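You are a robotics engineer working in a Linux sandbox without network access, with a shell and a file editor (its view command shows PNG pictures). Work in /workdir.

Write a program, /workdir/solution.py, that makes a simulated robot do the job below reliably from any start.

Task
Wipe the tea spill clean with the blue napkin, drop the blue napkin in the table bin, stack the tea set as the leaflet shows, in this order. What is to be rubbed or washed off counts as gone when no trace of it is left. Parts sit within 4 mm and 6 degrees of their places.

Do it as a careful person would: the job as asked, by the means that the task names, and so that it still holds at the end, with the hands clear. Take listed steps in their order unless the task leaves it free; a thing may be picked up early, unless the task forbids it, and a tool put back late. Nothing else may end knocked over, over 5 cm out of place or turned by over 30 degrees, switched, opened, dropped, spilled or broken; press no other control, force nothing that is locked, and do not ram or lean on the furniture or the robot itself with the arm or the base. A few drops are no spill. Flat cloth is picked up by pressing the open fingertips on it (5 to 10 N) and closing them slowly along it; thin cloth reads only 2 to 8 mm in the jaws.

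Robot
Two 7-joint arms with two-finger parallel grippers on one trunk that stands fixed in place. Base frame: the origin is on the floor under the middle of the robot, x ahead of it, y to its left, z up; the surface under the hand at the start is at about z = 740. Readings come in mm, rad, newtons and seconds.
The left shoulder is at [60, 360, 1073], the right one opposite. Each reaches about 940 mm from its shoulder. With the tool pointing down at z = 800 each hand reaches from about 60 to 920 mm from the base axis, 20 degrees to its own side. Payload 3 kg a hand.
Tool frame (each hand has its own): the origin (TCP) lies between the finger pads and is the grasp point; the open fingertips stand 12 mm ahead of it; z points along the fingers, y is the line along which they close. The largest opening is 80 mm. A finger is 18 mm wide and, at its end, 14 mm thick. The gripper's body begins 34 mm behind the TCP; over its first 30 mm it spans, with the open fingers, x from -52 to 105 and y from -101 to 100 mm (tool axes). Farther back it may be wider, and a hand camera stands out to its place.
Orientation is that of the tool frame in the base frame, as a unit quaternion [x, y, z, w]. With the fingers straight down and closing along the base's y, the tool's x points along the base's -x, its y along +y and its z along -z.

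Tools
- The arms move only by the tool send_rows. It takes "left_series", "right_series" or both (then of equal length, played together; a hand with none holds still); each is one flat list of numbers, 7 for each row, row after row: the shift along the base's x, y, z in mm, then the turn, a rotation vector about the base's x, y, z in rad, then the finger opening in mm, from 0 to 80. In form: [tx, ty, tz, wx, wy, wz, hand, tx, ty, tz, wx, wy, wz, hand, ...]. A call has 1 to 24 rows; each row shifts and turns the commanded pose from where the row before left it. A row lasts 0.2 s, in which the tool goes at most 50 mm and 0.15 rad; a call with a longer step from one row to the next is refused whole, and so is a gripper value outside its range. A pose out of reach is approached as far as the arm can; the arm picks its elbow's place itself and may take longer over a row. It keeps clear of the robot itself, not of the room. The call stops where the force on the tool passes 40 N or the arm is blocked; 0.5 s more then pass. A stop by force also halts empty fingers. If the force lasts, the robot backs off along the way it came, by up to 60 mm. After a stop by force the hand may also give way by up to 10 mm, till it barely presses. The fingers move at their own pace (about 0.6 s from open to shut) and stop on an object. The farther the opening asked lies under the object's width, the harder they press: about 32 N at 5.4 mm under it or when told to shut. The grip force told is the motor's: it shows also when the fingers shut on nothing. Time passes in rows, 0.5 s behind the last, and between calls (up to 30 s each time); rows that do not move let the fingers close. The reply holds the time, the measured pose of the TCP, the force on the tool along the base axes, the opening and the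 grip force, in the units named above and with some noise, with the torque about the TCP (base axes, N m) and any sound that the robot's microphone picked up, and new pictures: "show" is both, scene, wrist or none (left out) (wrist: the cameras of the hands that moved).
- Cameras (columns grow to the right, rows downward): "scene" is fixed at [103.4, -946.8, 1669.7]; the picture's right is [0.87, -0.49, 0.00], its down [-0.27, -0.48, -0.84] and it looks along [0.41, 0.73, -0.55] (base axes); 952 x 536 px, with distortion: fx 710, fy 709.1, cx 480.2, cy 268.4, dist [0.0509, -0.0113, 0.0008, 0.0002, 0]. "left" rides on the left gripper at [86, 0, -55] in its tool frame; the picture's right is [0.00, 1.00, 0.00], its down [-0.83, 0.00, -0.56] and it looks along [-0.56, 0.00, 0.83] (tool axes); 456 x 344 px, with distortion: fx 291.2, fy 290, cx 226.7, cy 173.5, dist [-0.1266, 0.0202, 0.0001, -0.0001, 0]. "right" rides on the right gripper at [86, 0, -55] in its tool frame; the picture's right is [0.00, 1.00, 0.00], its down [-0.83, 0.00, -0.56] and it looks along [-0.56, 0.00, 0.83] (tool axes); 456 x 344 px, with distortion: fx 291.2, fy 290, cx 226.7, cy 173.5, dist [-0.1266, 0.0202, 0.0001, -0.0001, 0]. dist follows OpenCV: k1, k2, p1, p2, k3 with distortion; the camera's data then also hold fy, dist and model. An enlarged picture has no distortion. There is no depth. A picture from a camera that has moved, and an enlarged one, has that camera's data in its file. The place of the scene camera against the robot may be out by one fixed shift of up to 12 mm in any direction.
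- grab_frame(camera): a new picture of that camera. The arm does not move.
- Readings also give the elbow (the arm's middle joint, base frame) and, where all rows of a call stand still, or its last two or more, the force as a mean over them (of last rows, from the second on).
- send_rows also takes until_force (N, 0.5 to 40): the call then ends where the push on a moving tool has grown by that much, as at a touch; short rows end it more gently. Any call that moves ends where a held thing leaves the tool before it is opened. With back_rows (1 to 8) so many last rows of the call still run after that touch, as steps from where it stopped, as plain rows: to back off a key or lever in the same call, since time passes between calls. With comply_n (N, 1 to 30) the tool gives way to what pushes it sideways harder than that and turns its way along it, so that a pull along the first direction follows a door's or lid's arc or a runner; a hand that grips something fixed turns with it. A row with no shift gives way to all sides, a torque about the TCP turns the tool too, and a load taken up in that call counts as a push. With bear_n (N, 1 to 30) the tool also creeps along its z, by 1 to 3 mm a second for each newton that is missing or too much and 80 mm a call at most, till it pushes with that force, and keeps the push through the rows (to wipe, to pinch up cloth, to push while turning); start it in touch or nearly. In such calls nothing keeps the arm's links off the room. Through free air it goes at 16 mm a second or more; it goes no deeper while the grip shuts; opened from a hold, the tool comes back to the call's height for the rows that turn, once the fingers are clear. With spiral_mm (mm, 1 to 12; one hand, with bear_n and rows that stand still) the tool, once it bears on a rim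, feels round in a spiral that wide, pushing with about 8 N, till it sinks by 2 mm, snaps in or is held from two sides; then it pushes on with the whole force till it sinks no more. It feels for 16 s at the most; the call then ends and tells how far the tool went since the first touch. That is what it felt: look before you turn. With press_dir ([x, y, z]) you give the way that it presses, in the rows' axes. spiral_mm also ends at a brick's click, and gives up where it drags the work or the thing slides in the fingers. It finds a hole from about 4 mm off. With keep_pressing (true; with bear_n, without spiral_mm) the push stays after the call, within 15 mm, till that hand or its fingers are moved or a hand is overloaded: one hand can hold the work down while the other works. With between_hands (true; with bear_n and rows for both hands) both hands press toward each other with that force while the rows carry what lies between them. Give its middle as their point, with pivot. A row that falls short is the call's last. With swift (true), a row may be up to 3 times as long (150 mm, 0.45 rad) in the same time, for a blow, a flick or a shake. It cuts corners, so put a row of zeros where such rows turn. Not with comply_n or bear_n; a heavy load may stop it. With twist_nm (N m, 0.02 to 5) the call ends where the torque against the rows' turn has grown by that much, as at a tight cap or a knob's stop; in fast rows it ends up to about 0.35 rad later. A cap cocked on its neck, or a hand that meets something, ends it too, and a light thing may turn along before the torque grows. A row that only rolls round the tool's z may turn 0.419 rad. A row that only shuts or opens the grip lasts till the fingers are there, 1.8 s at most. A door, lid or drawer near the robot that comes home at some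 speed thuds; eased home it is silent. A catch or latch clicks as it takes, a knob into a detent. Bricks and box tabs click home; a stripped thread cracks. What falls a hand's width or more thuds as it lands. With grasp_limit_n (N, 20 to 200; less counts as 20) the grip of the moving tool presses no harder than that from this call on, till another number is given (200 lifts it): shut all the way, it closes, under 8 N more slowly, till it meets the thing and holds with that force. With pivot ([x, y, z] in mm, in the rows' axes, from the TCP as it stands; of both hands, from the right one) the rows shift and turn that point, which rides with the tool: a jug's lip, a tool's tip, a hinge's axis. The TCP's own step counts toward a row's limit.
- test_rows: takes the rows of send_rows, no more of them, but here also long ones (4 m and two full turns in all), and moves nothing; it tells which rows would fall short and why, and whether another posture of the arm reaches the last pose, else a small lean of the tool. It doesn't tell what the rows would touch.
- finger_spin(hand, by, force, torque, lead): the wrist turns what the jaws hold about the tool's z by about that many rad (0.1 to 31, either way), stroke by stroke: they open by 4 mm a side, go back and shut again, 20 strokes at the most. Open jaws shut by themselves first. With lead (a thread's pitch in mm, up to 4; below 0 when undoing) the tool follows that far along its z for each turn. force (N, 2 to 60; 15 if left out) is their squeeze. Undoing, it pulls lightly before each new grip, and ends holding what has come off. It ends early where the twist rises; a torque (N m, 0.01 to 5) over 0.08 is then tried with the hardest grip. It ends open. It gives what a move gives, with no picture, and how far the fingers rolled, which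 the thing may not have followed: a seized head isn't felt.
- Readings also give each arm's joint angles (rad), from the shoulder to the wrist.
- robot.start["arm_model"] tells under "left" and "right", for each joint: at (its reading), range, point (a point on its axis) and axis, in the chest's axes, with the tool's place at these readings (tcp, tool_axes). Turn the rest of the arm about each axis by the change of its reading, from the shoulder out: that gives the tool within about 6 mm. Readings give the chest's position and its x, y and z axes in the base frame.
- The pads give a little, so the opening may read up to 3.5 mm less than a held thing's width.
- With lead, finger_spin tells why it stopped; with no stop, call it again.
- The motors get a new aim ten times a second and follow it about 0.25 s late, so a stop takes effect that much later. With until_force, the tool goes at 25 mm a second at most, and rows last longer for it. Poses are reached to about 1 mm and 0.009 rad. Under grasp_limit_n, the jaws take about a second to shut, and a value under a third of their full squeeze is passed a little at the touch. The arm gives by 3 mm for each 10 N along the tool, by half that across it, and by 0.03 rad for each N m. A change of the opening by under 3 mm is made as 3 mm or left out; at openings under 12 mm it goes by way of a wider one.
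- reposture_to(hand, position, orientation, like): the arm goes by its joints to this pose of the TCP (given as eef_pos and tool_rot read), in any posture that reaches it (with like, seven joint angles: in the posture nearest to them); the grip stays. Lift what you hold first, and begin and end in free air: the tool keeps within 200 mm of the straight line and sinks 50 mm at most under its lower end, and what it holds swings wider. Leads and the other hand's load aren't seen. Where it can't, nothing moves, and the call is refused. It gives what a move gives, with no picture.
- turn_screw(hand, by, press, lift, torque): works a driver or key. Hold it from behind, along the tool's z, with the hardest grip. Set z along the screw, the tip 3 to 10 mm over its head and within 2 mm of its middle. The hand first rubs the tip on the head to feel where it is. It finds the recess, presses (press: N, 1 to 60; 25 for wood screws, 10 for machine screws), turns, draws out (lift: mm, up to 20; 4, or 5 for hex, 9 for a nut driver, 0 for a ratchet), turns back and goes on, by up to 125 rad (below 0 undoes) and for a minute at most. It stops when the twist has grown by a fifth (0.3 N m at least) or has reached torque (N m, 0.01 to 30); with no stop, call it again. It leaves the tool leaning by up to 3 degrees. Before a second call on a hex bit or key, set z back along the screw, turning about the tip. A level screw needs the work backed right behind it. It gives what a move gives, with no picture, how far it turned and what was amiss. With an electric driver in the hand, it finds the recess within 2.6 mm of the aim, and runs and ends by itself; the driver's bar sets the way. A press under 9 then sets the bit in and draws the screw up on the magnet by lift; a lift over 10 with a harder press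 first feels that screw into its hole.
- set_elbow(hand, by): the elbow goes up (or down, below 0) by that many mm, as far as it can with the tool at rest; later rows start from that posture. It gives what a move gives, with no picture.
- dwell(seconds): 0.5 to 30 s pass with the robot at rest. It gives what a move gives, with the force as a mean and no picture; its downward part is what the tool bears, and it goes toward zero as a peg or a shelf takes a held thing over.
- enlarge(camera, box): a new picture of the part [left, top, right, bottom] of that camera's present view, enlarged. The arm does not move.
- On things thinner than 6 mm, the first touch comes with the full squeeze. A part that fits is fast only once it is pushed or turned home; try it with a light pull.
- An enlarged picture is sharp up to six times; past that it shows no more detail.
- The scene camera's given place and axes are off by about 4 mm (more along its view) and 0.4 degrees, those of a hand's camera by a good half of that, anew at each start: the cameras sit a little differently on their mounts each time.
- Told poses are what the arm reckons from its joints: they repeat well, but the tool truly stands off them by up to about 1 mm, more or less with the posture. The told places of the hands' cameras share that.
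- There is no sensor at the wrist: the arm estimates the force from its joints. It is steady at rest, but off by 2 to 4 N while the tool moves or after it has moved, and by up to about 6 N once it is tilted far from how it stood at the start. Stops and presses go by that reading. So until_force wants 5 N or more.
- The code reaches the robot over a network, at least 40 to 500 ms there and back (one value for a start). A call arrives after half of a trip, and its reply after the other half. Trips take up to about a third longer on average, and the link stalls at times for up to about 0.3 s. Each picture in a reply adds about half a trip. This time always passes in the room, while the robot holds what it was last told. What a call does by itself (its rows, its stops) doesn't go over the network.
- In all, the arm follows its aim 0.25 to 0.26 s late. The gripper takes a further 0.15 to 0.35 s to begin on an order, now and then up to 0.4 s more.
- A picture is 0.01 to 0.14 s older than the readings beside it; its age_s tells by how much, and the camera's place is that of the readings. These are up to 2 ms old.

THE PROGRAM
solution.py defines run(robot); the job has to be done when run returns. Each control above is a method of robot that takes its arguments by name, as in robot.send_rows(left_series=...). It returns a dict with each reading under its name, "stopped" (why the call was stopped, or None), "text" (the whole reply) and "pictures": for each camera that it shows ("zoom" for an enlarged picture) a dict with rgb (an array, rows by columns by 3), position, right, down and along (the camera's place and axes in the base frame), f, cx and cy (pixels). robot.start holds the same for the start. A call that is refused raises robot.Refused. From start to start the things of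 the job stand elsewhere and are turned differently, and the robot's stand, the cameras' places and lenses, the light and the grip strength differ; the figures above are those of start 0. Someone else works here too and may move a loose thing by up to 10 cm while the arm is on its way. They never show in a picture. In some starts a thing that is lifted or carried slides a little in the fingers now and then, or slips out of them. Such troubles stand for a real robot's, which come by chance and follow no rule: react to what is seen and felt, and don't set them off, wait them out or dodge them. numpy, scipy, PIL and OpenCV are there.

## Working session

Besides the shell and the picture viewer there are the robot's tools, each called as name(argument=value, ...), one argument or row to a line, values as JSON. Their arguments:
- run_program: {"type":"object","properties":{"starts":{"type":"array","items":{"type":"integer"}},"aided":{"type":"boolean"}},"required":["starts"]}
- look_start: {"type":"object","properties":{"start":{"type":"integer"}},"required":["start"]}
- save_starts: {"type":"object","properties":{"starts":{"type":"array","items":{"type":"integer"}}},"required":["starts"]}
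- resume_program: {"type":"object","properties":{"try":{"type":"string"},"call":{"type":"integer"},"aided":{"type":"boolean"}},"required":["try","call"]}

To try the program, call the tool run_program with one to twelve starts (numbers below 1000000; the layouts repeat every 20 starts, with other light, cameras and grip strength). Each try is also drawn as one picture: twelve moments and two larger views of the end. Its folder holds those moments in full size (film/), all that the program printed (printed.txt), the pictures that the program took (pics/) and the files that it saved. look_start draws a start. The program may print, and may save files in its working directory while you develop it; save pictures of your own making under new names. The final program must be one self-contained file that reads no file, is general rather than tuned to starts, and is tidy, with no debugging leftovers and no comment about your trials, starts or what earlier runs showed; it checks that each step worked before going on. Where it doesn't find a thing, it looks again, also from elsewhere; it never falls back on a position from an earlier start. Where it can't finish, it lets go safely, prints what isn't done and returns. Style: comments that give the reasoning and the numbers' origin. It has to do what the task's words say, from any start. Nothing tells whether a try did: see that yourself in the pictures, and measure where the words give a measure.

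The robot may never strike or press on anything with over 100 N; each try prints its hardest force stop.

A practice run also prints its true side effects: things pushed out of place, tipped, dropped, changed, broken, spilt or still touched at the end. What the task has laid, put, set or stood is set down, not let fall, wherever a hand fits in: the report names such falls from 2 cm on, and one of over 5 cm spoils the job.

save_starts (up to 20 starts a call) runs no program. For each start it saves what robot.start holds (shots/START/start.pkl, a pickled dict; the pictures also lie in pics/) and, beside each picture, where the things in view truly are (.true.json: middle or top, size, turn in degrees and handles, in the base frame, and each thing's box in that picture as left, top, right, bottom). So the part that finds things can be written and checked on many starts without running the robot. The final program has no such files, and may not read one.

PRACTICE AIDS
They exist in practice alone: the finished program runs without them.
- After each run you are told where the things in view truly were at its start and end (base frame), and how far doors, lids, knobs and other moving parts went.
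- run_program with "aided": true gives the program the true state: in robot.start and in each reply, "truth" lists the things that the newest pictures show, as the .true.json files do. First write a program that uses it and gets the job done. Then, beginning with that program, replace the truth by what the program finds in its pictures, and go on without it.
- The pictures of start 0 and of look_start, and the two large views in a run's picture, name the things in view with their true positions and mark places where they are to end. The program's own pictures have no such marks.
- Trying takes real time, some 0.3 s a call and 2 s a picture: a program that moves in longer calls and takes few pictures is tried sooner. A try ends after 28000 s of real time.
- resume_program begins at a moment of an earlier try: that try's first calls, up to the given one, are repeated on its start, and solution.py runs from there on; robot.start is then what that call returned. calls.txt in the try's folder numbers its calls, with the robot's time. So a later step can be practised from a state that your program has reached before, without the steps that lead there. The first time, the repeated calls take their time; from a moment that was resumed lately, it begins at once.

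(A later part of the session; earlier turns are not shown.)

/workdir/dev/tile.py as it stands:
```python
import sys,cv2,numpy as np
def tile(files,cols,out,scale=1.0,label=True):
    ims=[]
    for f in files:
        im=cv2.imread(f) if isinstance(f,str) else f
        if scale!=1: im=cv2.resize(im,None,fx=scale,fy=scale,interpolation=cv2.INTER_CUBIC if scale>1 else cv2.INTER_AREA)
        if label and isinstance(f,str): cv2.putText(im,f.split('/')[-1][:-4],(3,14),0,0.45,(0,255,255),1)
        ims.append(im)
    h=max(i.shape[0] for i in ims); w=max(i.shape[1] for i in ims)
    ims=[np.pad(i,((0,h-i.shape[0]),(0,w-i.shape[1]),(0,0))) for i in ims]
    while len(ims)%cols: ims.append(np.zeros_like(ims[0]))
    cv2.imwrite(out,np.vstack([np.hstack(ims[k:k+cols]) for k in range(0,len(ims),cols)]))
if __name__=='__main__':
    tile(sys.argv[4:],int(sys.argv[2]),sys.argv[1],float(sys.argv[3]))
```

```bash
cd /workdir; cat dev/p3_find.py dev/p4_arm.py
```

```text
# ----------------------------------------------------------- finding things

CELL = 2.0  # mm
# A chart of the table top, wider than the arms reach.
CHART = np.stack(np.meshgrid(np.arange(400, 1100, CELL), np.arange(-700, 700, CELL), TABLE,
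                             indexing="ij"), -1)[:, :, 0]


def cells(points):
    """The chart indices of the cells under the points."""
    index = np.int32(np.round((points - CHART[0, 0])[..., :2] / CELL))
    return tuple(np.moveaxis(np.clip(index, 0, np.subtract(CHART.shape[:2], 1)), -1, 0))


def edge_chart(views, height):
    """The pictures' edges cast onto a level plane: only those at that height coincide.

    An edge is a complex number at twice its normal's angle, so that its sign does not matter.
    """
    total, count = 0, 0.5
    for view in views:
        uv = view.project(CHART + height * UP)
        flat, seen = sample(view.smooth, uv), sample(view.clear, uv)
        slope = np.gradient(flat, axis=0) + 1j * np.gradient(flat, axis=1)
        total += seen * (slope ** 2).sum(2) / ((abs(slope) ** 2).sum(2) + (1.5 * view.grain) ** 2)
        count += seen
    return total / count


def guesses(name, views, count=5):
    """The places on the table where the shape's level outlines match the pictures best."""
    shape = SHAPES[name]
    spectra = {z: np.fft.fft2(edge_chart(views, z)) for z in {p[0, 2] for p, _ in shape.marks}}
    rots = [turn(a * UP) for a in np.arange(0, shape.period if isinstance(shape, Slab) else DEG, 3 * DEG)]
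    scores = []
    for rot in rots:
        spectrum = 0
        for points, tangents in shape.marks:
            stamp = np.zeros(CHART.shape[:2], complex)
            np.add.at(stamp, tuple(np.int32(np.round(-(rot @ points.T)[:2] / CELL))),
                      -np.exp(-2j * bearing(rot @ tangents.T)))
            spectrum += np.fft.fft2(stamp) * spectra[points[0, 2]]
        scores.append(np.float32(np.fft.ifft2(spectrum).real))
    best = np.max(scores, 0)
    peaks = np.argwhere(best == ndimage.maximum_filter(best, 15))
    return [Thing(name, CHART[i, j], rots[np.argmax([score[i, j] for score in scores])])
            for i, j in peaks[np.argsort(-best[tuple(peaks.T)])[:count]]]


def confirm(thing, views, others):
    """The thing fitted to far pictures, or None if they do not show it about there.

    Each picture is judged by a fit of its own, since they disagree by a few millimetres.
    """
    views = [view for view in views if view.shows(thing.skin).mean() > 0.6]
    fits = [refine(slide(thing, [view], others, 4, 1), [view], others) for view in views]
    shares = [support(fit, [view], others) for fit, view in zip(fits, views)]
    if not views or np.mean(sorted(shares)[-2:]) < SEEN:
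        return None
    return refine(fits[np.argmax(shares)], views, others, reaches=(3, 2))


def find(name, views, others):
    """The thing where it stands on the table, or None."""
    for guess in guesses(name, views, 3):
        if isinstance(guess.shape, Turned):
            nearest = sorted(views, key=lambda view: norm(view.eye - guess.pos))[:2]
            guess = swivel(guess, nearest, others, np.pi)
        if thing := confirm(guess, views, others):
            return thing
    return None


def largest_patch(weights):
    """The connected patch of non-zero cells that weighs most."""
    labels, count = ndimage.label(weights)
    return labels == 1 + np.argmax(ndimage.sum(weights, labels, np.arange(1, count + 2)))


def inset(mask):
    """How far each cell lies inside the mask, in mm."""
    return CELL * ndimage.distance_transform_edt(mask)


def is_blue(red, yellow):
    """The napkin reads about -0.21 in red and -0.33 in yellow; ask for over half of that."""
    return (red < -0.11) & (yellow < -0.18)


def is_tea(red, yellow, share):
    """Tea reads about 0.2 in red and 0.45 in yellow; ask for that hue and a share of that depth."""
    return (red + yellow > share * 0.65) & (yellow > red) & (yellow < 4 * red)


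def bare_table(views):
    """The chart cells that show the plain table top: smooth, untinted and all of a piece."""
    bare = False
    for view in views:
        light, red, yellow, shown = view.tones_at(CHART)
        plain = shown & (norm(np.dstack(np.gradient(light))) < 0.025) & (np.hypot(red, yellow) < 0.12)
        # Going 6 mm in and out again cuts off what hangs on by a thread, like white paper.
        bare |= inset(~largest_patch(inset(plain) > 6)) <= 6
    return bare


def find_napkin(views, bare):
    """The napkin on the table or None, and whether it lies draped over its block."""
    table = cv2.fillConvexPoly(np.uint8(bare), cv2.convexHull(cv2.findNonZero(np.uint8(bare))), 1)
    votes = 0
    for view in views:
        light, red, yellow, shown = view.tones_at(CHART + 12 * UP)
        votes += table * shown * np.where(is_blue(red, yellow) & (light > -0.6), 1, -0.9)
    patch = CHART[largest_patch(votes > 0)]
    if len(patch) * CELL ** 2 < 2500:  # under a quarter of its area
        return None, False
    angle = cv2.minAreaRect(np.float32(patch[:, :2]))[2] * DEG
    lays = [Thing("napkin", patch.mean(0), turn((angle + a) * UP)) for a in (0, np.pi / 2)]
    fits = [fit for lay in lays if (fit := confirm(lay, views, ()))]
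    return max(fits, key=lambda fit: support(fit, views), default=lays[0]), bool(fits)


class Table:
    """What is known of the table top apart from the things of the job."""

    def __init__(self, views, bare, things):
        sights = [view.tones_at(CHART, things) for view in views]
        hidden = np.any([view.shows(CHART) for view in views], 0) & ~np.any([s[3] for s in sights], 0)
        free = inset(inset(~(bare | hidden)) <= 16) > 16  # closed over the things' shadows
        self.room = inset(free)
        # What has table all round it is flat. What runs on out of sight behind the table's free
        # part stands up, as the leaflet does, which rises by 2 mm for each 1 mm that it leans back.
        flat = ndimage.binary_fill_holes(free)
        self.skyline = TABLE + (np.maximum.accumulate(flat) & ~flat) * (30 + 2 * inset(~flat))
        # A stain on the table shows at the same place from everywhere; the leaflet's browns don't.
        votes = sum(shown * np.where(is_tea(red, yellow, 0.5), 1, -1) for _, red, yellow, shown in sights)
        self.tea = CHART[largest_patch(np.maximum(votes, 0) * (inset(flat) > 40) * ~bare)]

    def headroom(self, points):
        """About how near the points come to what stands up; its slope halves the height over it."""
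        under = self.skyline[cells(points)]
        return ((points[:, 2] - under)[under > TABLE] / 2).min(initial=100)


def traces(view, patch, things):
    """The points of a fine square of table points at which a close picture shows tea."""
    _, red, yellow, shown = view.tones_at(patch, things)
    if not shown.any():
        raise Trouble("can't see the place of the spill")
    tea = shown & is_tea(red - np.median(red[shown]), yellow - np.median(yellow[shown]), 0.25)
    return patch[ndimage.binary_opening(tea)]


# -------------------------------------------------------------------- arms

CRUISE = TABLE + 220  # an empty hand at this height clears the finished stack (175 mm) by 30 mm
OPEN = 80.0
TOUCH = 8.0  # N: twice the error of the force reading while the arm moves


class Arm:
    """One arm with its gripper and camera."""

    def __init__(self, robot, name):
        self.robot, self.name = robot, name
        self.side = 1 if name == "left" else -1
        self.reading = robot.start
        self.shoulder = np.add(robot.start["chest position"], (60, 360 * self.side, 0))
        self.mount = np.zeros(6)
        self.calibrated = False
        self.opening = OPEN  # as last asked for
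        self.load = None  # what it holds: the thing, and the tool's pose when it was there

    @property
    def pose(self):
        return Pose(self.reading[self.name + "_eef_pos"],
                    Rotation.from_quat(self.reading[self.name + "_tool_rot"]).as_matrix())

    @property
    def width(self):
        return self.reading[self.name + "_gripper_width"]

    @property
    def held(self):
        thing, pose = self.load
        return thing.carried(pose, self.pose)

    def azimuth(self, point):
        return bearing(point - self.shoulder)

    def roll(self, pose):
        """About how far the last joint is from the middle of its range of 164 degrees each way."""
        return wrap(pose.yaw - self.azimuth(pose.pos) + self.side * 45 * DEG)

    def spare_reach(self, pose):
        """The wrist lies 207 mm behind the TCP, 88 mm aside and 719 mm at most from the shoulder."""
        shoulder = pose.to_own(self.shoulder)
        return 719 - np.hypot(norm(shoulder[:2]) - 88, shoulder[2] + 207)

    def strain(self, pose):
        """A cost that grows toward the arm's limits and is infinite close to them."""
        reach, roll = self.spare_reach(pose), abs(self.roll(pose)) / DEG
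        if reach < 12 or roll > 140:
            return np.inf
        return max(0, 40 - reach) / 15 + (roll / 110) ** 4

    def rows(self, start, goal, shares):
        """Rows through the given shares of the way, turning the way that the last joint allows."""
        def tilt(pose):
            return turn_of(pose.rot @ tool(pose.pos, pose.yaw).rot.T)

        spin = self.roll(goal) - self.roll(start) + self.azimuth(goal.pos) - self.azimuth(start.pos)
        rows, last = [], start
        for share in shares:
            # An empty hand keeps its lean while it turns. With a load the lean turns along,
            # which keeps the load upright.
            swing = spin * UP * (self.load is not None)
            lean = turn(share * swing) @ ((1 - share) * tilt(start) + share * turn(-swing) @ tilt(goal))
            pose = tool(start.pos + share * (goal.pos - start.pos), start.yaw + share * spin).moved(spin=lean)
            rows.append([*(pose.pos - last.pos), *turn_of(pose.rot @ last.rot.T), self.opening])
            last = pose
        return rows

    def series(self, rows):
        return {self.name + "_series": [float(value) for row in rows for value in row]}

    def can_follow(self, poses):
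        """Ask the robot whether the arm gets through these poses from where it is."""
        rows = [row for start, goal in zip([self.pose, *poses], poses)
                for row in self.rows(start, goal, (1 / 3, 2 / 3, 1))]
        return "fall short" not in self.robot.test_rows(**self.series(rows))["text"]

    def send(self, rows, **options):
        """Play rows. Tells whether a touch that was asked for ended them; other stops are trouble."""
        for first in range(0, len(rows), 24):
            self.reading = self.robot.send_rows(**self.series(rows[first:first + 24]), **options)
            if stop := self.reading["stopped"]:
                if "as was asked" in stop:
                    return True
                raise Trouble(stop)
        return False

    def move(self, goal, step=45.0):
        """Go straight to a pose, easing in and out, by at most `step` mm a row."""
        whole = np.array(self.rows(self.pose, goal, np.arange(1, 9) / 8))
        length = 8 * max(norm(whole[:, :3]).max(), 330 * norm(whole[:, 3:6]).max())  # 50 mm : 0.15 rad
        count = int(np.ceil(length / (step if self.load is None else min(step, 30)))) + 2
        speeds = np.minimum(np.minimum(np.arange(count), np.arange(count)[::-1]) + 0.5, 2)
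        self.send(self.rows(self.pose, goal, np.cumsum(speeds) / speeds.sum()))
        if norm(goal.pos - self.pose.pos) > 12 or norm(turn_of(goal.rot @ self.pose.rot.T)) > 0.1:
            raise Trouble(f"the {self.name} arm fell short of {goal.pos.round()}")

    def settle(self, goal):
        """Go to a pose and make up for what the arm misses it by."""
        self.move(goal)
        self.send(self.rows(self.pose, goal, [1]))

    def travel(self, goal, height=CRUISE):
        """Go to a pose by way of a height that clears what lies between."""
        if self.pose.pos[2] < height - 3:
            self.move(self.pose.at_height(height))
        if goal.pos[2] < height - 3:
            self.move(goal.at_height(height))
        self.settle(goal)

    def park(self):
        """Wait beside the table's front edge, where the other arm never has to go."""
        goal = tool(self.shoulder + (350, 160 * self.side, 0), 0)
        if norm(self.pose.pos - goal.pos) > 20:
            self.travel(goal)

    def lower(self, z, step):
        """Go down to that height by `step` mm a row. Tells whether a touch came first."""
        drop = self.pose.pos[2] - z
        count = int(np.ceil(drop / step))
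        return count > 0 and self.send([[0, 0, -drop / count, 0, 0, 0, self.opening]] * count,
                                       until_force=TOUCH)

    def fingers(self, opening):
        self.opening = opening
        self.send([[0] * 6 + [opening]] * 2)

    def look(self, at=None, masked=True):
        """A picture; with points to look at, enlarged to those."""
        data = self.robot.grab_frame(camera=self.name)["pictures"][self.name]
        if at is not None:
            camera = Camera(data, self.mount)
            uv = np.clip(camera.project(at), 25, camera.size - 25)
            box = [int(edge) for edge in (*uv.min(0) - 25, *uv.max(0) + 25)]
            data = self.robot.enlarge(camera=self.name, box=box)["pictures"]["zoom"]
        fingers = [self.pose.to_base(np.array(list(product(*box.T))))
                   for box in gripper_boxes(self.width)[:4]]
        return View(data, self.mount, fingers if masked else ())

    def calibrate(self):
        pose = self.pose
        pads = [(pose.to_base(points), tangents @ pose.rot.T) for points, tangents in map(pad_edges, (-1, 1))]
        self.calibrated = calibrate([self.look(points, masked=False) for points, _ in pads], pads) > 0.6
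        if not self.calibrated:
            self.mount[:] = 0
```

```bash
cd /workdir; cat dev/p5_job.py
```

```text
# ------------------------------------------------------------------ the job

# How each thing is held: the TCP's distance from its axis and height over its foot, the openings
# to come in and to hold with, and the width that the fingers then read.
Grip = namedtuple("Grip", "aside height enter hold width")
GRIPS = {
    "cup": Grip(38.5, 59, 26, 0, 5.5),  # wider than the jaws, so by its wall
    # Outside, the teapot offers only slopes that slip; fingers spread in its mouth hold it level.
    "teapot": Grip(0, 70.5, 6, 45, 31),
    "strainer": Grip(0, 65.5, OPEN, 0, 61),  # by its flange, with the tips above the teapot's rim
    "lid": Grip(0, 31.5, 44, 0, 16),  # by its knob
    "block": Grip(0, 19, OPEN, 0, 46),
}
# The leaflet: each part, what it sits on, and how high its foot is over the foot of that.
STACK = {"cup": ("trivet", 7), "teapot": ("cup", 58), "strainer": ("teapot", 22), "lid": ("strainer", 53)}
LEANS = np.array([0, 7, -7, 14, -14, 21, -21]) * DEG  # leaning outward adds 3.5 mm of reach a degree
YAWS = np.arange(0, 360, 15) * DEG
CLOSE = np.array([10, 10, 1.5, 0, 0, 0.3])  # from close by, a picture tells the height as well

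ATTEMPTS = 8  # each trouble costs one: the hands draw back and everything is looked for afresh

# A way to move a thing: the arm, its tool poses at both ends, and where the thing then stands.
Plan = namedtuple("Plan", "cost arm pick place goal")


def gap_to_gripper(points, pose, opening):
    """How near the gripper at that pose comes to any of the points."""
    local = pose.to_own(points[norm((points - pose.pos)[:, :2]) < 220])[:, None]
    low, high = gripper_boxes(opening).transpose(1, 0, 2)
    return norm(local - np.clip(local, low, high)).min(initial=100)


def hover(pose):
    """From here the camera sees what the pose is aimed at; the fingers clear any tea thing."""
    return pose.at_height(max(pose.pos[2] + 45, TABLE + 105))


class Job:
    """What is known of the table, and the steps of the task."""

    def __init__(self, robot):
        self.arms = [Arm(robot, "left"), Arm(robot, "right")]
        self.things = {}
        self.table = None
        self.draped = False  # whether the napkin lies on its block
        self.block_home = None  # where the block belongs, while it is set aside
        self.tea = np.zeros((0, 3))  # all the places where tea has been seen

    def others(self, *names):
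        return [thing for thing in self.things.values() if thing.name not in names]

    def use(self, arm):
        """One arm works at a time."""
        for other in self.arms:
            if other is not arm:
                other.park()
        return arm

    def nearest_arm(self, point):
        free = [arm for arm in self.arms if arm.load is None]
        return min(free, key=lambda arm: norm(point - arm.shoulder))

    # ---- looking

    def survey(self):
        """Find everything. What does not show at first is looked for from further places."""
        views = []
        for stations in ([(570, 100, 0), (570, 320, 0)], [(680, 40, -40), (700, 300, 0), (600, 480, 15)]):
            for arm, (x, y, yaw) in product(self.arms, stations):
                self.use(arm).travel(tool((x, y * arm.side, TABLE + 340), yaw * arm.side * DEG, -5 * DEG))
                if not arm.calibrated:
                    arm.calibrate()
                views.append(arm.look())
            missing = self.take_stock(views)
            missing += [arm.name + " finger pads" for arm in self.arms if not arm.calibrated]
            if not missing:
                return
        raise Trouble("can't see the " + ", ".join(missing))

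    def take_stock(self, views):
        """Update the things from far pictures. Gives the names of those that do not show."""
        missing = []
        for name in ["bin", "trivet", *STACK]:
            others, known = self.others(name), self.things.get(name)
            thing = known and confirm(known, views, others) or find(name, views, others)
            if thing is None:
                missing.append(name)
            elif known is None or norm(thing.pos - known.pos) > 5:  # else a close look knew better
                self.things[name] = thing
        bare = bare_table(views)
        napkin, self.draped = find_napkin(views, bare)
        self.things.pop("napkin", None)
        if napkin:
            self.things["napkin"] = napkin
        if self.draped:
            self.things["block"] = Thing("block", napkin.pos, napkin.rot)
        self.table = Table(views, bare, self.others())
        return missing

    def look_down(self, point, height, zoom=None):
        """A picture of a point by a free hand, from that high over it and a little this side."""
        arm = self.use(self.nearest_arm(point))
        yaw = arm.azimuth(point)
        poses = [tool(point + height * UP - back * heading(yaw), yaw) for back in range(0, 400, 20)]
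        arm.travel(next(pose for pose in poses if arm.spare_reach(pose) > 20))
        return arm.look(zoom)

    def inspect(self, view, name, span=8, freedom=CLOSE):
        """Correct a thing's pose by a close picture. If it isn't about there, that is trouble."""
        thing, others = self.things[name], self.others(name)
        thing = swivel(slide(thing, [view], others, span, 0.7), [view], others, 12 * DEG, 1.5 * DEG)
        thing = refine(thing, [view], others, freedom)
        if support(thing, [view], others) < SEEN:
            raise Trouble(f"the {name} is not where it was")
        self.things[name] = thing
        if name == "napkin":
            self.things["block"] = Thing("block", thing.pos, thing.rot)
        return thing

    # ---- planning

    def cost(self, arm, pose, opening, obstacles):
        """How awkward a tool pose is; infinite if out of reach or within 8 mm of an obstacle."""
        cost = arm.strain(pose)
        if cost == np.inf or arm.spare_reach(pose.at_height(CRUISE + 20)) < 5:
            return np.inf
        corners = pose.to_base(np.array([c for box in gripper_boxes(opening) for c in product(*box.T)]))
        gap = min(gap_to_gripper(obstacles, pose, opening), self.table.headroom(corners))
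        return cost + max(0, 30 - gap) / 8 if gap > 8 else np.inf

    def obstacles(self, *ignored):
        return np.vstack([thing.skin for thing in self.others(*ignored)])

    def holds(self, arm, thing):
        """For each way of holding the thing, the cost and tool pose for each turn round it."""
        grip = GRIPS[thing.name]
        obstacles = self.obstacles(thing.name, "napkin" if thing.name == "block" else None)
        if thing.name == "cup":
            obstacles = np.vstack([obstacles, thing.to_base(thing.shape.centres)])
        holds = {}
        for lean, aside in product(LEANS, {grip.aside, -grip.aside}):
            poses = [tool(thing.pos + aside * heading(yaw + np.pi / 2)
                          + (grip.height + 9 * abs(np.sin(lean))) * UP, yaw, lean)  # for the tips' corners
                     for yaw in thing.yaw + (YAWS[::12] if thing.name == "block" else YAWS)]
            holds[lean, aside] = [(self.cost(arm, pose, max(grip.enter, grip.width), obstacles)
                                   + (lean / (12 * DEG)) ** 2, pose) for pose in poses]
        return holds

    def plans(self, thing, goal):
        """The ways to bring a thing to a goal in one grip, the best first."""
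        found = []
        for arm in self.arms:
            for picks, places in zip(self.holds(arm, thing).values(), self.holds(arm, goal).values()):
                # A thing with no handle may end turned any way.
                for (a, pick), (b, place) in (zip if thing.shape.period else product)(picks, places):
                    if a + b < np.inf:
                        spin = abs(arm.roll(place) - arm.roll(pick))
                        found.append(Plan(a + b + 0.2 * spin, arm, pick, place, thing.carried(pick, place)))
        return sorted(found, key=lambda plan: plan.cost)

    def choose(self, plans):
        """The first of the best few plans that the robot itself says it can follow."""
        for plan in plans[:12]:
            pick, place = plan.pick.at_height(CRUISE), plan.place.at_height(CRUISE)
            if self.use(plan.arm).can_follow([pick, plan.pick, pick, place, plan.place, hover(plan.place)]):
                return plan
        return None

    def free_spots(self, thing, near, keep_off=()):
        """Poses on the table with a finger's room all round the thing, those near a point first."""
        size = SHAPES["napkin" if thing.name == "block" else thing.name]
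        radius = norm(size.skin[:, :2]).max()
        spots = CHART[::12, ::12][self.table.room[::12, ::12] > radius + 20]
        gaps = cKDTree(self.obstacles(thing.name)[:, :2]).query(spots[:, :2])[0]
        spots = spots[gaps > radius + 20]
        for point in keep_off:  # beyond the sweep of a hand that wipes there
            spots = spots[norm(spots - point) > radius + (150 if size.height > 40 else 80)]
        return [thing.at(spot, turn(thing.yaw * UP)) for spot in spots[np.argsort(norm(spots - near))]]

    # ---- moving things

    def take(self, arm, name, planned):
        """Look once more, grip the thing as planned, and check that the fingers have it."""
        grip, before = GRIPS[name], self.things[name]
        arm.travel(hover(planned))
        self.inspect(arm.look(), "napkin" if name == "block" and self.draped else name)
        pose = planned.carried(before, self.things[name])
        arm.fingers(grip.enter)
        arm.settle(pose.moved(28 * UP))
        if arm.lower(pose.pos[2], 4) and arm.pose.pos[2] > pose.pos[2] + 3:
            raise Trouble(f"the fingers met something on their way to the {name}")
        arm.fingers(grip.hold)
        arm.load = self.things[name], arm.pose
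        self.check_hold(arm)

    def check_hold(self, arm):
        name = arm.held.name
        if abs(arm.width - GRIPS[name].width) > 4.5:
            raise Trouble(f"the fingers read {arm.width} mm, so they don't hold the {name}")

    def see_load(self, arm, view):
        """Find how the load sits in the fingers now: it may have slid or tipped."""
        self.check_hold(arm)
        pose, held = arm.pose, arm.held
        starts = [held.carried(pose, pose.moved(-sunk * UP, tip * DEG * pose.rot[:, 1]))
                  for sunk, tip in product((0, 4), (0, -8, 8))]
        fits = [refine(slide(start, [view], (), 5, 0.7), [view], (), LOOSE, (2.5, 1.5, 1, 0.7)) for start in starts]
        best = max(fits, key=lambda fit: support(fit, [view]))
        if support(best, [view]) < SEEN:
            raise Trouble(f"the {held.name} sits badly in the fingers")
        arm.load = best, pose

    def carry(self, arm, goal):
        """Bring the load to 15 mm over whatever is at the goal, no higher on the way than need be."""
        held = arm.held
        obstacles = self.obstacles(held.name, "napkin" if held.name == "block" else None)

        def top(points, radius):
            near = cKDTree(points[:, :2]).query(obstacles[:, :2])[0] < radius
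            return obstacles[near, 2].max(initial=TABLE)

        over = goal.at_height(top(goal.pos[None], 70) + 15)
        height = top(np.linspace(held.pos, goal.pos, 30), 150) + 20 + arm.pose.pos[2] - held.pos[2]
        arm.travel(arm.pose.carried(held, over), height)
        return over

    def set_down(self, arm, z):
        """Lower the load till its foot stands at that height, and let go."""
        seat = arm.pose.pos[2] - arm.held.pos[2] + z
        # The stop comes 0.25 s late, so the last bit goes slowly. 1.5 mm too deep is a 5 N push.
        if (arm.lower(seat + 8, 3) or arm.lower(seat - 1.5, 1.5)) and arm.pose.pos[2] > seat + 4:
            raise Trouble(f"the {arm.held.name} touched {arm.pose.pos[2] - seat:.0f} mm too high")
        self.things[arm.held.name] = arm.held.at((*arm.held.pos[:2], z), turn(arm.held.yaw * UP))
        self.let_go(arm)

    def let_go(self, arm):
        grip, arm.load = GRIPS.get(arm.held.name), None
        arm.fingers(grip.enter if grip else OPEN)
        arm.move(hover(arm.pose), 15)
        arm.fingers(OPEN)

    def shift(self, name, goals):
        """Move a thing on the table, to the first of the goals that an arm can bring it to."""
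        thing = self.things[name]
        plan = next(filter(None, (self.choose(self.plans(thing, goal)) for goal in goals)), None)
        if plan is None:
            raise Trouble(f"no way to move the {name}")
        self.take(plan.arm, name, plan.pick)
        over = self.carry(plan.arm, plan.goal)
        if name != "block":
            self.see_load(plan.arm, plan.arm.look())
            plan.arm.move(plan.arm.pose.carried(plan.arm.held, over))
        self.set_down(plan.arm, TABLE)
        return plan.arm

    # ---- step 1: the spill

    def tea_near(self, point):
        """The places round a point where a close picture shows tea, however faint."""
        patch = point + grid(70, 0.5).reshape(281, 281, 3)
        view = self.look_down(point, 220, patch[::40, ::40].reshape(-1, 3))
        return traces(view, patch, self.others())

    def wipe_area(self):
        """Two opposite corners of what the fingertips sweep: all the tea seen, and 12 mm more."""
        return self.tea.min(0) + (-12, -12, 14), self.tea.max(0) + (12, 12, 14)

    def wipe_plan(self, arm):
        """The tool's yaw for wiping that has the fewest things in its way, and their names."""
        low, high = self.wipe_area()
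        places = [low + (high - low) * (a, b, 0) for a, b in product((0, 0.5, 1), repeat=2)]
        options = []
        for yaw in YAWS:
            poses = [tool(place, yaw) for place in places]
            names = {thing.name for thing in self.others("bin", "trivet")
                     if norm((thing.skin - np.clip(thing.skin, low, high))[:, :2]).min() < 25
                     or min(gap_to_gripper(thing.skin, pose, 3) for pose in poses) < 12}
            obstacles = self.obstacles(*names, "trivet")
            cost = max(self.cost(arm, pose, 3, obstacles) for pose in poses)
            names = {"block" if name == "napkin" and self.draped else name for name in names} - {"napkin"}
            options.append((cost + 10 * len(names), yaw, sorted(names, key=list(GRIPS).index)))
        cost, yaw, names = min(options)
        if cost == np.inf:
            raise Trouble("the hand does not fit over the spill")
        return yaw, names

    def set_aside(self, name, spill):
        thing = self.things[name]
        if name == "block" and self.block_home is None:
            self.block_home = thing
        self.shift(name, self.free_spots(thing, thing.pos, [spill]))

    def uncover(self, arm):
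        """Find the whole spill and clear what stands on it or near it. Gives the yaw to wipe with."""
        suspects = ["cup", "block", "teapot", "lid", "strainer"]  # by how much table they hide
        for _ in range(8):
            hint = self.tea if len(self.tea) else self.table.tea
            if len(hint):
                self.tea = np.vstack([self.tea, self.tea_near(hint.mean(0))])
            if len(self.tea):
                yaw, names = self.wipe_plan(arm)
                if not names:
                    return yaw
                self.set_aside(names[0], self.tea.mean(0))
            elif suspects:
                name = suspects.pop(0)
                self.set_aside(name, self.things[name].pos)
            self.survey()
        raise Trouble("can't lay the spill bare")

    def take_napkin(self, arm):
        """Pinch the napkin up by its middle; on its block, along that, where both tips are backed."""
        if "napkin" not in self.things:
            raise Trouble("can't see the napkin")
        napkin, obstacles = self.things["napkin"], self.obstacles("napkin", "block")
        poses = [tool(napkin.pos + (36 if self.draped else 14) * UP, napkin.yaw + yaw)
                 for yaw in (YAWS[::12] if self.draped else YAWS)]
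        pose = min(poses, key=lambda pose: self.cost(arm, pose, 60, obstacles))
        if self.cost(arm, pose, 60, obstacles) == np.inf:
            raise Trouble("the hand does not fit over the napkin")
        self.use(arm).travel(hover(pose))
        if self.draped:
            pose = pose.carried(napkin, self.inspect(arm.look(), "napkin"))
        arm.fingers(60)
        arm.settle(pose.at_height(TABLE + 50))
        if not arm.lower(TABLE + 6, 2.5):
            raise Trouble("the fingers felt no napkin")
        arm.opening = 0
        arm.send([[0] * 6 + [opening] for opening in (60, 60, 50, 40, 30, 20, 10, 0, 0)], bear_n=7)
        arm.load = self.things.pop("napkin"), arm.pose
        self.draped = False
        arm.move(hover(arm.pose), 15)
        self.check_napkin(arm)

    def check_napkin(self, arm):
        if arm.width < 0.8:
            raise Trouble("the napkin is not in the fingers")

    def rub(self, arm, yaw):
        """Rub the whole area in lanes that overlap, first one way and then across."""
        low, high = self.wipe_area()
        path = []
        for lanes in (1, 0):
            shares = np.linspace(0, 1, int((high - low)[lanes] / 12) + 2)  # a fingertip is 18 mm wide
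            ends = [(share, (k + end) % 2) for k, share in enumerate(shares) for end in (0, 1)]
            path += [low + (high - low) * ((b, a, 0) if lanes else (a, b, 0)) for a, b in ends]
        steps = np.diff(along(np.array(path), 14)[0], axis=0)
        self.use(arm).travel(tool(path[0], yaw).at_height(TABLE + 30))
        if not arm.lower(TABLE + 6, 2.5) or arm.pose.pos[2] > TABLE + 24:
            raise Trouble("the napkin did not come down on the table")
        arm.send([[*step, 0, 0, 0, 0] for step in [np.zeros(3)] * 2 + list(steps)], bear_n=8)
        arm.move(hover(arm.pose), 15)
        self.check_napkin(arm)

    def wipe(self):
        arm = self.nearest_arm(self.things["bin"].pos)
        yaw = self.uncover(arm)
        self.take_napkin(arm)
        for _ in range(4):
            self.rub(arm, yaw)
            left = self.tea_near(self.tea.mean(0))
            if not len(left):
                return
            self.tea = np.vstack([self.tea, left])
        raise Trouble("traces of tea are left")

    # ---- step 2: the bin

    def discard(self):
        arm = next((arm for arm in self.arms if arm.load), None)
        if arm is None and not self.napkin_in_bin():
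            arm = self.nearest_arm(self.things["bin"].pos)
            self.take_napkin(arm)
        if arm:
            self.drop(arm)
            if not self.napkin_in_bin():
                raise Trouble("the napkin is not in the bin")

    def drop(self, arm):
        """Let go over the bin's middle or a little short of it, as low as the hand fits."""
        target, obstacles = self.things["bin"], self.obstacles()
        outward = heading(arm.azimuth(target.pos))
        options = []
        for yaw, lean, short, height in product(YAWS, range(0, 36, 7), (0, 10, 20), (105, 120, 135)):
            pose = tool(target.pos - short * outward + height * UP, yaw, lean * DEG)
            options.append((self.cost(arm, pose, OPEN, obstacles) + lean / 20 + short / 10 + height / 30, pose))
        cost, pose = min(options, key=lambda option: option[0])
        if cost == np.inf:
            raise Trouble("the bin is out of reach")
        self.use(arm).travel(pose.at_height(CRUISE))
        self.check_napkin(arm)
        arm.move(pose, 15)
        self.let_go(arm)

    def napkin_in_bin(self):
        view = self.look_down(self.things["bin"].pos, 300)
        target = self.inspect(view, "bin")
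        mouth = target.to_base(grid(target.shape.radius, CELL) + target.shape.height * UP)
        _, red, yellow, _ = view.tones_at(mouth[target.shape.depth(target.to_own(mouth) - 5 * UP) > 0])
        return is_blue(red, yellow).sum() * CELL ** 2 > 500

    def put_block_back(self):
        if self.block_home is not None:
            arm = self.shift("block", [self.block_home])
            self.inspect(arm.look(), "block")
            self.block_home = None

    # ---- step 3: the tea set

    def seat(self, name):
        """Where a part belongs: centred, with the handles toward the middle of the trivet's right side."""
        base, trivet = self.things[STACK[name][0]], self.things["trivet"]
        yaw = wrap(trivet.yaw, np.pi / 2) - np.pi / 2
        return Thing(name, base.pos + STACK[name][1] * UP, turn(yaw * UP))

    def is_seated(self, name):
        """Within 3 mm and 4 degrees, which leaves the rest of the task's margin to the cameras."""
        thing, seat = self.things[name], self.seat(name)
        turned = abs(wrap(thing.yaw - seat.yaw)) if thing.shape.period else 0
        return norm(thing.pos - seat.pos) < 3 and max(turned, thing.tilt) < 4 * DEG

    def hand_over(self, name):
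        """Set a part down between the arms, at a place from which one grip brings it to its seat."""
        thing, seat = self.things[name], self.seat(name)
        spots = self.free_spots(thing, (600, 0, TABLE))[:20]
        self.shift(name, (goal for spot, spin in product(spots, (0, 1.5, -1.5))
                          if self.plans(goal := spot.moved(spin=spin * UP), seat)))

    def stack_part(self, name):
        base = STACK[name][0]
        plan = self.choose(self.plans(self.things[name], self.seat(name)))
        if plan is None:
            self.hand_over(name)
            return
        # The seat is measured with the hand as it will be when it sets the part down, so that
        # the arm's own error, which depends on its posture, drops out.
        arm = plan.arm
        arm.travel(hover(plan.place))
        self.inspect(arm.look(), base)
        seat = self.seat(name)
        goal = seat if seat.shape.period else seat.at(seat.pos, plan.goal.rot)
        self.take(arm, name, plan.pick)
        over = self.carry(arm, goal)
        self.see_load(arm, arm.look())
        arm.settle(arm.pose.carried(arm.held, over))
        self.set_down(arm, goal.pos[2])
        view = arm.look()
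        self.inspect(view, name, 5)

    def stack(self):
        for _ in range(12):
            todo = [name for name in STACK if not self.is_seated(name)]
            if not todo:
                return
            self.stack_part(todo[0])
        raise Trouble("a part does not sit in its place")

    # ---- when something goes wrong

    def make_safe(self):
        """Put down whatever is held, where it came from, and draw the hands up."""
        for arm in self.arms:
            if arm.load:
                thing, pose = arm.load
                arm.travel(hover(pose))
                arm.lower(pose.pos[2] - 1, 3)
                self.let_go(arm)
            if arm.pose.pos[2] < CRUISE:
                arm.move(arm.pose.at_height(CRUISE), 20)
            arm.fingers(OPEN)


def run(robot):
    job = Job(robot)
    steps = [("wipe the spill", job.wipe), ("drop the napkin in the bin", job.discard),
             ("put the napkin's block back", job.put_block_back), ("stack the tea set", job.stack)]
    for _ in range(ATTEMPTS):
        try:
            job.make_safe()
            job.survey()
            while steps:
                steps[0][1]()
                steps.pop(0)
            break
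        except (Trouble, robot.Refused) as trouble:
            print(f"Trying to {steps[0][0]}: {trouble}")
    try:
        job.make_safe()
        for arm in job.arms:
            arm.park()
    except (Trouble, robot.Refused) as trouble:
        print(f"Drawing the hands back: {trouble}")
    print("Not done: " + "; ".join(name for name, _ in steps) if steps else "Done.")
```

```bash
cd /workdir; cat dev/spy.py dev/off.py tmp/exp.py; ls runs | tail -20; ls shots | head -30
```

```text
# ======== development only: logging ========
import builtins, pickle, time, traceback, functools
_L=open('log.txt','w',buffering=1); _T={}; _now=[0]; _n=[0]; _depth=[0]; _calls=[0]
np.set_printoptions(precision=1,suppress=True,linewidth=200)
_NAMES={'trivet':'square trivet','cup':'tea cup','teapot':'teapot','strainer':'tea strainer','lid':'teapot lid','bin':'table bin','napkin':'blue napkin','block':'napkin rest'}
def log(*a): builtins.print(f'{_calls[0]:3d} {_now[0]:6.1f}',' '*_depth[0],*a,file=_L)
def print(*a): builtins.print(*a); log('PRINT',*a)
def _truth(name):
    t=_T.get(_NAMES[name])
    if not t: return ''
    c=np.array(t.get('centre',t.get('top')),float)+{'cup':-17,'teapot':2}.get(name,0)*heading(t.get('yaw',0)*DEG)
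    return f" true {c[:2]} z{t.get('foot_top_z',c[2])} yaw {t.get('yaw')} tilt {t.get('tilt')}"
def _s(x):
    if isinstance(x,Thing): return f'{x.name}{x.pos} y{wrap(x.yaw)/DEG:.1f} t{x.tilt/DEG:.1f}'
    if isinstance(x,Pose): return f'{x.pos} y{wrap(x.yaw)/DEG:.0f} l{np.arcsin(np.clip(x.rot[:,2]@heading(x.yaw),-1,1))/DEG:.0f}'
    if isinstance(x,Plan): return f'cost {x.cost:.1f} {x.arm.name} {_s(x.pick)} -> {_s(x.place)}'
    if isinstance(x,Arm): return x.name
    if isinstance(x,View): return f'#{x.n}'
    if isinstance(x,np.ndarray) and x.ndim==2: return f'{len(x)}pts '+(f'{x.min(0)}..{x.max(0)}' if len(x) else '')
    if isinstance(x,list) and len(x)>5: return f'[{len(x)}]'
    if isinstance(x,(list,tuple)): return '('+', '.join(map(_s,x))+')'
    if isinstance(x,float): return f'{x:.2f}'
    return str(x)[:60]
def _wrap(cls,name,after=None):
    f=getattr(cls,name,None)
    if f is None: return
    @functools.wraps(f)
    def g(self,*a,**k):
        log(name,*map(_s,a)); _depth[0]+=1; t=time.process_time()
        try:
            r=f(self,*a,**k)
            if r is not None or after: log('=',_s(r) if r is not None else '',after(self,r,*a) if after else '',f'cpu {time.process_time()-t:.1f}')
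            return r
        finally: _depth[0]-=1
    setattr(cls,name,g)
_AFTER={'take_stock':lambda j,r,*a:f'draped {j.draped} tea {_s(j.table.tea)}'+''.join('\n              '+_s(t)+_truth(t.name) for t in j.things.values()),
 'inspect':lambda j,r,v,n,*a:f'sup {support(r,[v],j.others(n)):.2f}'+_truth(n),
 'see_load':lambda j,r,arm,v:f'{_s(arm.held)} intool {arm.pose.to_own(arm.held.pos)} sup {support(arm.held,[v]):.2f} w {arm.width}'+_truth(arm.held.name),
 'take':lambda j,r,arm,*a:f'w {arm.width} intool {arm.pose.to_own(arm.held.pos)}','take_napkin':lambda j,r,arm,*a:f'w {arm.width}','rub':lambda j,r,arm,*a:f'w {arm.width}'}
for _m in [m for m in vars(Job) if not m.startswith('_') and m not in('others','use','nearest_arm','cost','obstacles','holds','plans','seat','is_seated','wipe_area','check_hold','check_napkin')]: _wrap(Job,_m,_AFTER.get(_m))
_wrap(Arm,'lower',lambda a,r,*x:f'{a.pose.pos} F{a.reading[a.name+"_contact_force"]}')
_wrap(Arm,'calibrate',lambda a,r,*x:f'{a.calibrated} {a.mount[:3]}')
_look=Arm.look
def _look2(self,*a,**k):
    v=_look(self,*a,**k); v.n=_n[0]; _n[0]+=1
    p=dict(self.robot.pic); p.update(cam=self.name,truth=dict(_T),mount=self.mount.copy(),state={k:x for k,x in self.reading.items() if k not in('pictures','truth','text','arm_model')},
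        things=[(t.name,t.pos,t.rot) for t in _job[0].things.values()],held=self.load and (self.held.name,self.held.pos,self.held.rot))
    p['png']=cv2.imencode('.png',p.pop('rgb'))[1]
    pickle.dump(p,open('shot%03d.pkl'%v.n,'wb')); return v
Arm.look=_look2
_job=[]; _init=Job.__init__
def _init2(self,robot): _job.append(self); _init(self,robot)
Job.__init__=_init2
class _Spy:
    def __init__(s,r): s.r=r; s.start=r.start; s.Refused=r.Refused; s.see(r.start)
    def see(s,x):
        for t in x.get('truth') or []:
            o=_T.get(t['name']); _T[t['name']]=t
            if o and 'centre' in o and 'centre' in t and norm(np.subtract(o['centre'],t['centre']))>3 and not any(a.load and _NAMES[a.held.name]==t['name'] for a in _job[0].arms): log('   truth moved',t['name'],o['centre'],'->',t['centre'],t.get('yaw'),t.get('tilt'))
    def __getattr__(s,n):
        def f(**k):
            x=getattr(s.r,n)(**k); _calls[0]+=1; _now[0]=x.get('time',_now[0]); s.see(x)
            for p in (x.get('pictures') or {}).values(): s.pic=p
            odd=[l[:230] for l in x['text'].split('\n') if not l.startswith(('left_','right_','chest','time','left joints','right joints','taken')) and 'as was asked' not in l]
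            if odd and n not in('enlarge',): log('  !',n,*odd)
            return x
        return f
_run=run
ATTEMPTS=int(open('/workdir/dev/attempts').read())
def run(robot):
    try: _run(_Spy(robot))
    except Exception: log(traceback.format_exc()); raise
    log('cpu',time.process_time())
"""offline helpers"""
import sys,pickle,glob,time,os
os.environ['OMP_NUM_THREADS']='1'
sys.path.insert(0,'/workdir/dev')
from tile import tile
for f in sorted(glob.glob('/workdir/dev/p[0-9]_*.py')): exec(compile(open(f).read(),f,'exec'),globals())
np.set_printoptions(precision=1,suppress=True,linewidth=160)
NAMES={'trivet':'square trivet','cup':'tea cup','teapot':'teapot','strainer':'tea strainer','lid':'teapot lid','bin':'table bin','napkin':'blue napkin','block':'napkin rest'}
def true_thing(n,T):
    t=T.get(NAMES[n])
    if t is None: return None
    c=np.array(t.get('centre',t.get('top')),float)
    if n=='napkin':
        k=np.array(t['own_corners']); yaw=bearing(k[3]+k[2]-k[0]-k[1])
    else: yaw=t['yaw']*DEG+(np.pi/2 if n=='block' else 0)
    z=c[2]-SHAPES[n].height/2 if 'centre' in t and n!='napkin' else 740
    c=c+{'cup':-17,'teapot':2}.get(n,0)*heading(yaw); c[2]=z
    return Thing(n,c,turn(yaw*UP))
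def shot(run,n):
    p=pickle.load(open(f'/workdir/runs/{run}/shot{n:03d}.pkl','rb')); p['rgb']=cv2.imdecode(p['png'],1)
    h=p['cam']; s=p['state']
    pose=Pose(s[h+'_eef_pos'],Rotation.from_quat(s[h+'_tool_rot']).as_matrix())
    v=View(p,p['mount'],[pose.to_base(np.array(list(product(*box.T)))) for box in gripper_boxes(s[h+'_gripper_width'])[:4]])
    v.pose=pose; v.truth=p['truth']; v.hand=h; v.state=s; v.things={n:Thing(n,a,b) for n,a,b in p['things']}; v.held=p['held'] and Thing(*p['held']); v.width=s[h+'_gripper_width']
    return v
def S(x): return f'{x.name}{x.pos} y{wrap(x.yaw)/DEG:.1f} t{x.tilt/DEG:.1f}'
def draw(v,things,others=(),k=1.5):
    im=cv2.resize(v.rgb[...,::-1],None,fx=k,fy=k,interpolation=cv2.INTER_CUBIC)
    for t in things:
        pts,n,e,w=v.match(t,others or things,0.7)
        for q,ww in zip(v.project(t.to_base(pts)),w):
            cv2.circle(im,tuple(np.int32(((q+.5)*k-.5)*16)),14,(0,255,0) if ww>0 else (0,0,255),-1,cv2.LINE_AA,4)
    return im[:int(344*k)]
class FakeRobot:
    start=pickle.load(open('/workdir/shots/0/start.pkl','rb'))

def _run(robot):
    job=Job(robot); L,R=job.arms
    def T(arm,n):
        arm.look(); t=_T[_NAMES[n]]; return f"w {arm.width} F{arm.reading[arm.name+'_contact_force']} {t['centre']} yaw {t['yaw']} tilt {t['tilt']}"
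    def thing(n):
        t=_T[_NAMES[n]]; c=np.array(t['centre'])+{'cup':-17,'teapot':2}[n]*heading(t['yaw']*DEG); c[2]=740; return Thing(n,c,turn(t['yaw']*DEG*UP))
    k=int(_T['teapot']['centre'][0])
    name,lean,depth,opens,closes={752:('teapot',7,3.5,(21,24,27,30,33,45),(26,22,18,14)),744:('teapot',21,3.5,(21,24,27,30,33,45),(26,22,18,14)),
        733:('teapot',7,1,(24,33),(14,)),737:('teapot',21,-1,(24,33),(14,)),739:('cup',7,3.5,(38,41,44,47,50,53),(30,)),754:('cup',21,1,(42,53),(30,))}[k]
    arm=job.use(R if name=='teapot' else L)
    for i,yaw in enumerate((0,20,-25)):
        t=thing(name); h=SHAPES[name].height
        p=tool(t.pos+(h-depth+9*np.sin(lean*DEG))*UP,yaw*DEG,lean*DEG)
        arm.travel(hover(p),0 if i else CRUISE); arm.fingers(14); arm.move(p,8); log('in',T(arm,name))
        for o in opens if i==0 else opens[-1:]: arm.fingers(o); log('open',o,T(arm,name))
        arm.move(p.moved(40*UP),20); arm.move(p.moved(40*UP,.5*UP),20); arm.settle(p.moved(40*UP)); log('up',T(arm,name))
        arm.move(p.moved(-1*UP),8); log('down',T(arm,name))
        for o in closes if i<2 else (6,): arm.fingers(o); log('close',o,T(arm,name))
        arm.move(hover(p),15); log('out',T(arm,name))
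009_start1
009_start10
009_start12
009_start14
009_start18
009_start4
009_start5
009_start6
009_start7
009_start9
010_start0
011_start1
011_start10
011_start14
012_start1
012_start10
012_start12
012_start5
012_start6
012_start7
0
1
10
11
12
13
14
15
16
17
18
19
2
3
4
5
6
7
8
9
```

View /workdir/start0/pics/000_scene.png

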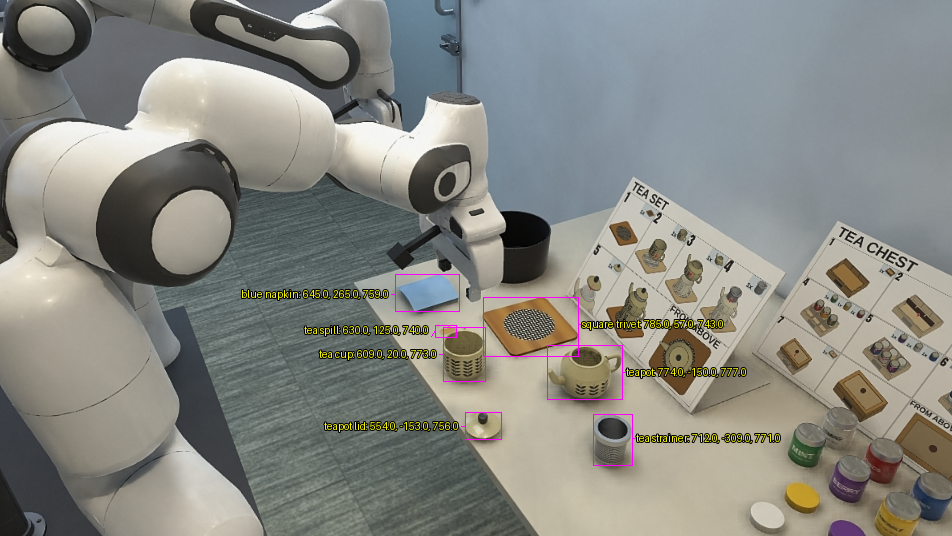

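```bash
cd /workdir; ls runs/011_start14 | head -50; cut -c1-200 runs/011_start14/log.txt | head -60; cat dev/tile.py
```

```text
calls.txt
film
film.png
log.txt
pics
printed.txt
shot000.pkl
shot001.pkl
shot002.pkl
shot003.pkl
shot004.pkl
shot005.pkl
shot006.pkl
shot007.pkl
shot008.pkl
shot009.pkl
shot010.pkl
shot011.pkl
shot012.pkl
shot013.pkl
shot014.pkl
shot015.pkl
solution.py
  0    0.0  make_safe
  2    2.5  survey
  6   10.8   calibrate
 10   10.8    =  True [-1.  -0.1 -3.9] cpu 0.3
 18   27.3   calibrate
 22   27.3    =  True [-1.6 -2.5  1.1] cpu 0.3
 26   34.7   take_stock (#2, #3, #6, #7)
 26   34.7    = () draped True tea 35pts [616. 216. 740.]..[640. 224. 740.]
              bin[839.4 351.4 740. ] y4.9 t0.0 true [839. 354.] z744.0 yaw -25.0 tilt None
              trivet[771.  133.6 740. ] y3.6 t0.0 true [773. 135.] z[740.0, 747.0] yaw -87.0 tilt 0
              cup[629.  112.6 740. ] y88.6 t0.0 true [629.7 113. ] z[740.0, 806.0] yaw 89.0 tilt 0
              teapot[702.7 -56.3 740. ] y98.0 t0.0 true [703.7 -55. ] z[740.0, 814.0] yaw 98.0 tilt 0
              strainer[ 800.2 -202.5  740. ] y-5.2 t0.0 true [ 802. -202.] z[740.0, 802.0] yaw -10.0 tilt 0
              lid[597.4  -6.7 740. ] y0.3 t0.0 true [598.  -6.] z[740.0, 773.0] yaw -1.0 tilt 0
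              napkin[656.5 272.4 740. ] y170.7 t0.0 true [656. 274.] z759.0 yaw None tilt None
              block[656.5 272.4 740. ] y170.7 t0.0 cpu 5.3
 26   34.7  wipe
 26   34.7   uncover left
 26   34.7    tea_near [629.1 219.4 740. ]
 26   34.7     look_down [629.1 219.4 740. ] 220 64pts [559.1 149.4 740. ]..[699.1 289.4 740. ]
 32   50.3      = #8  cpu 0.0
 32   50.3     = 532pts [611.6 213.9 740. ]..[645.1 222.9 740. ]  cpu 0.1
 32   50.3    wipe_plan left
 32   50.3     = (6.02, (cup, block))  cpu 0.1
 32   50.3    set_aside cup [628.9 218.1 740. ]
 32   50.3     free_spots cup[629.  112.6 740. ] y88.6 t0.0 [629.  112.6 740. ] ([628.9 218.1 740. ])
 32   50.3      = [65]  cpu 0.0
 32   50.3     shift cup [65]
 32   50.3      choose [275]
 33   50.3         ! test_rows every row is in reach
 33   50.3       = cost 0.1 left [591.5 103.6 799. ] y-76 l0 -> [ 578.6 -181.   799. ] y-76 l0  cpu 0.0
 33   50.3      take left cup [591.5 103.6 799. ] y-76 l0
 37   59.0       inspect #9 cup
 37   59.0        = cup[628.  114.  740.2] y88.8 t0.0 sup 0.76 true [629.7 113. ] z[740.0, 806.0] yaw 89.0 tilt 0 cpu 0.1
 40   64.6       lower 799.22 4
 41   67.2        = False [590.  103.8 798.9] F[2.1, 1.8, 0.5] cpu 0.0
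 42   68.9          truth moved tea cup [630.0, 130.0, 773.0] -> [627.0, 131.0, 773.0] 90.0 1
 42   68.9       =  w 5.9 intool [ 0.9 38.5 60. ] cpu 0.2
 42   68.9      carry left cup[ 616. -172.  740.] y88.6 t0.0
 46   77.6       = cup[ 616. -172.  755.] y88.6 t0.0  cpu 0.0
 47   77.6      see_load left #10
 47   77.6       =  cup[ 613.3 -172.2  754.6] y90.1 t1.1 intool [ 1.  36.  61.1] sup 0.66 w 5.9 true [ 615. -172.] z[754.0, 823.0] yaw 90.0 tilt 1 cpu 0.4
 48   80.3      set_down left 740.00
 48   80.3       lower 808.15 3
 49   81.9        = False [ 579.7 -180.4  808.4] F[0.6, 2.3, -0.1] cpu 0.0
 49   81.9       lower 798.65 1.50
 50   84.2        = False [ 579.8 -180.3  799.2] F[-0.7, 3.4, 1.7] cpu 0.0
 50   84.2       let_go left
 53   90.2      = left  cpu 1.2
 53   90.2    survey
 68  116.0     take_stock (#11, #12, #13, #14)
 68  116.0      = () draped True tea 27pts [618. 216. 740.]..[640. 224. 740.]
              bin[839.4 351.4 740. ] y4.9 t0.0 true [839. 354.] z744.0 yaw -25.0 tilt None
              trivet[771.  133.6 740. ] y3.6 t0.0 true [773. 135.] z[740.0, 747.0] yaw -87.0 tilt 0
              cup[ 616.3 -171.4  740. ] y88.7 t0.0 true [ 617.7 -172. ] z[740.0, 806.0] yaw 89.0 tilt 0
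              teapot[702.7 -56.3 740. ] y98.0 t0.0 true [703.7 -55. ] z[740.0, 814.0] yaw 98.0 tilt 0
              strainer[ 800.2 -202.5  740. ] y-5.2 t0.0 true [ 802. -202.] z[740.0, 802.0] yaw -10.0 tilt 0
              lid[597.4  -6.7 740. ] y0.3 t0.0 true [598.  -6.] z[740.0, 773.0] yaw -1.0 tilt 0
              block[656.7 272.6 740. ] y170.6 t0.0
              napkin[656.7 272.6 740. ] y170.6 t0.0 true [656. 274.] z759.0 yaw None tilt None cpu 1.2
import sys,cv2,numpy as np
def tile(files,cols,out,scale=1.0,label=True):
    ims=[]
    for f in files:
        im=cv2.imread(f) if isinstance(f,str) else f
        if scale!=1: im=cv2.resize(im,None,fx=scale,fy=scale,interpolation=cv2.INTER_CUBIC if scale>1 else cv2.INTER_AREA)
        if label and isinstance(f,str): cv2.putText(im,f.split('/')[-1][:-4],(3,14),0,0.45,(0,255,255),1)
        ims.append(im)
    h=max(i.shape[0] for i in ims); w=max(i.shape[1] for i in ims)
    ims=[np.pad(i,((0,h-i.shape[0]),(0,w-i.shape[1]),(0,0))) for i in ims]
    while len(ims)%cols: ims.append(np.zeros_like(ims[0]))
    cv2.imwrite(out,np.vstack([np.hstack(ims[k:k+cols]) for k in range(0,len(ims),cols)]))
if __name__=='__main__':
    tile(sys.argv[4:],int(sys.argv[2]),sys.argv[1],float(sys.argv[3]))
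```

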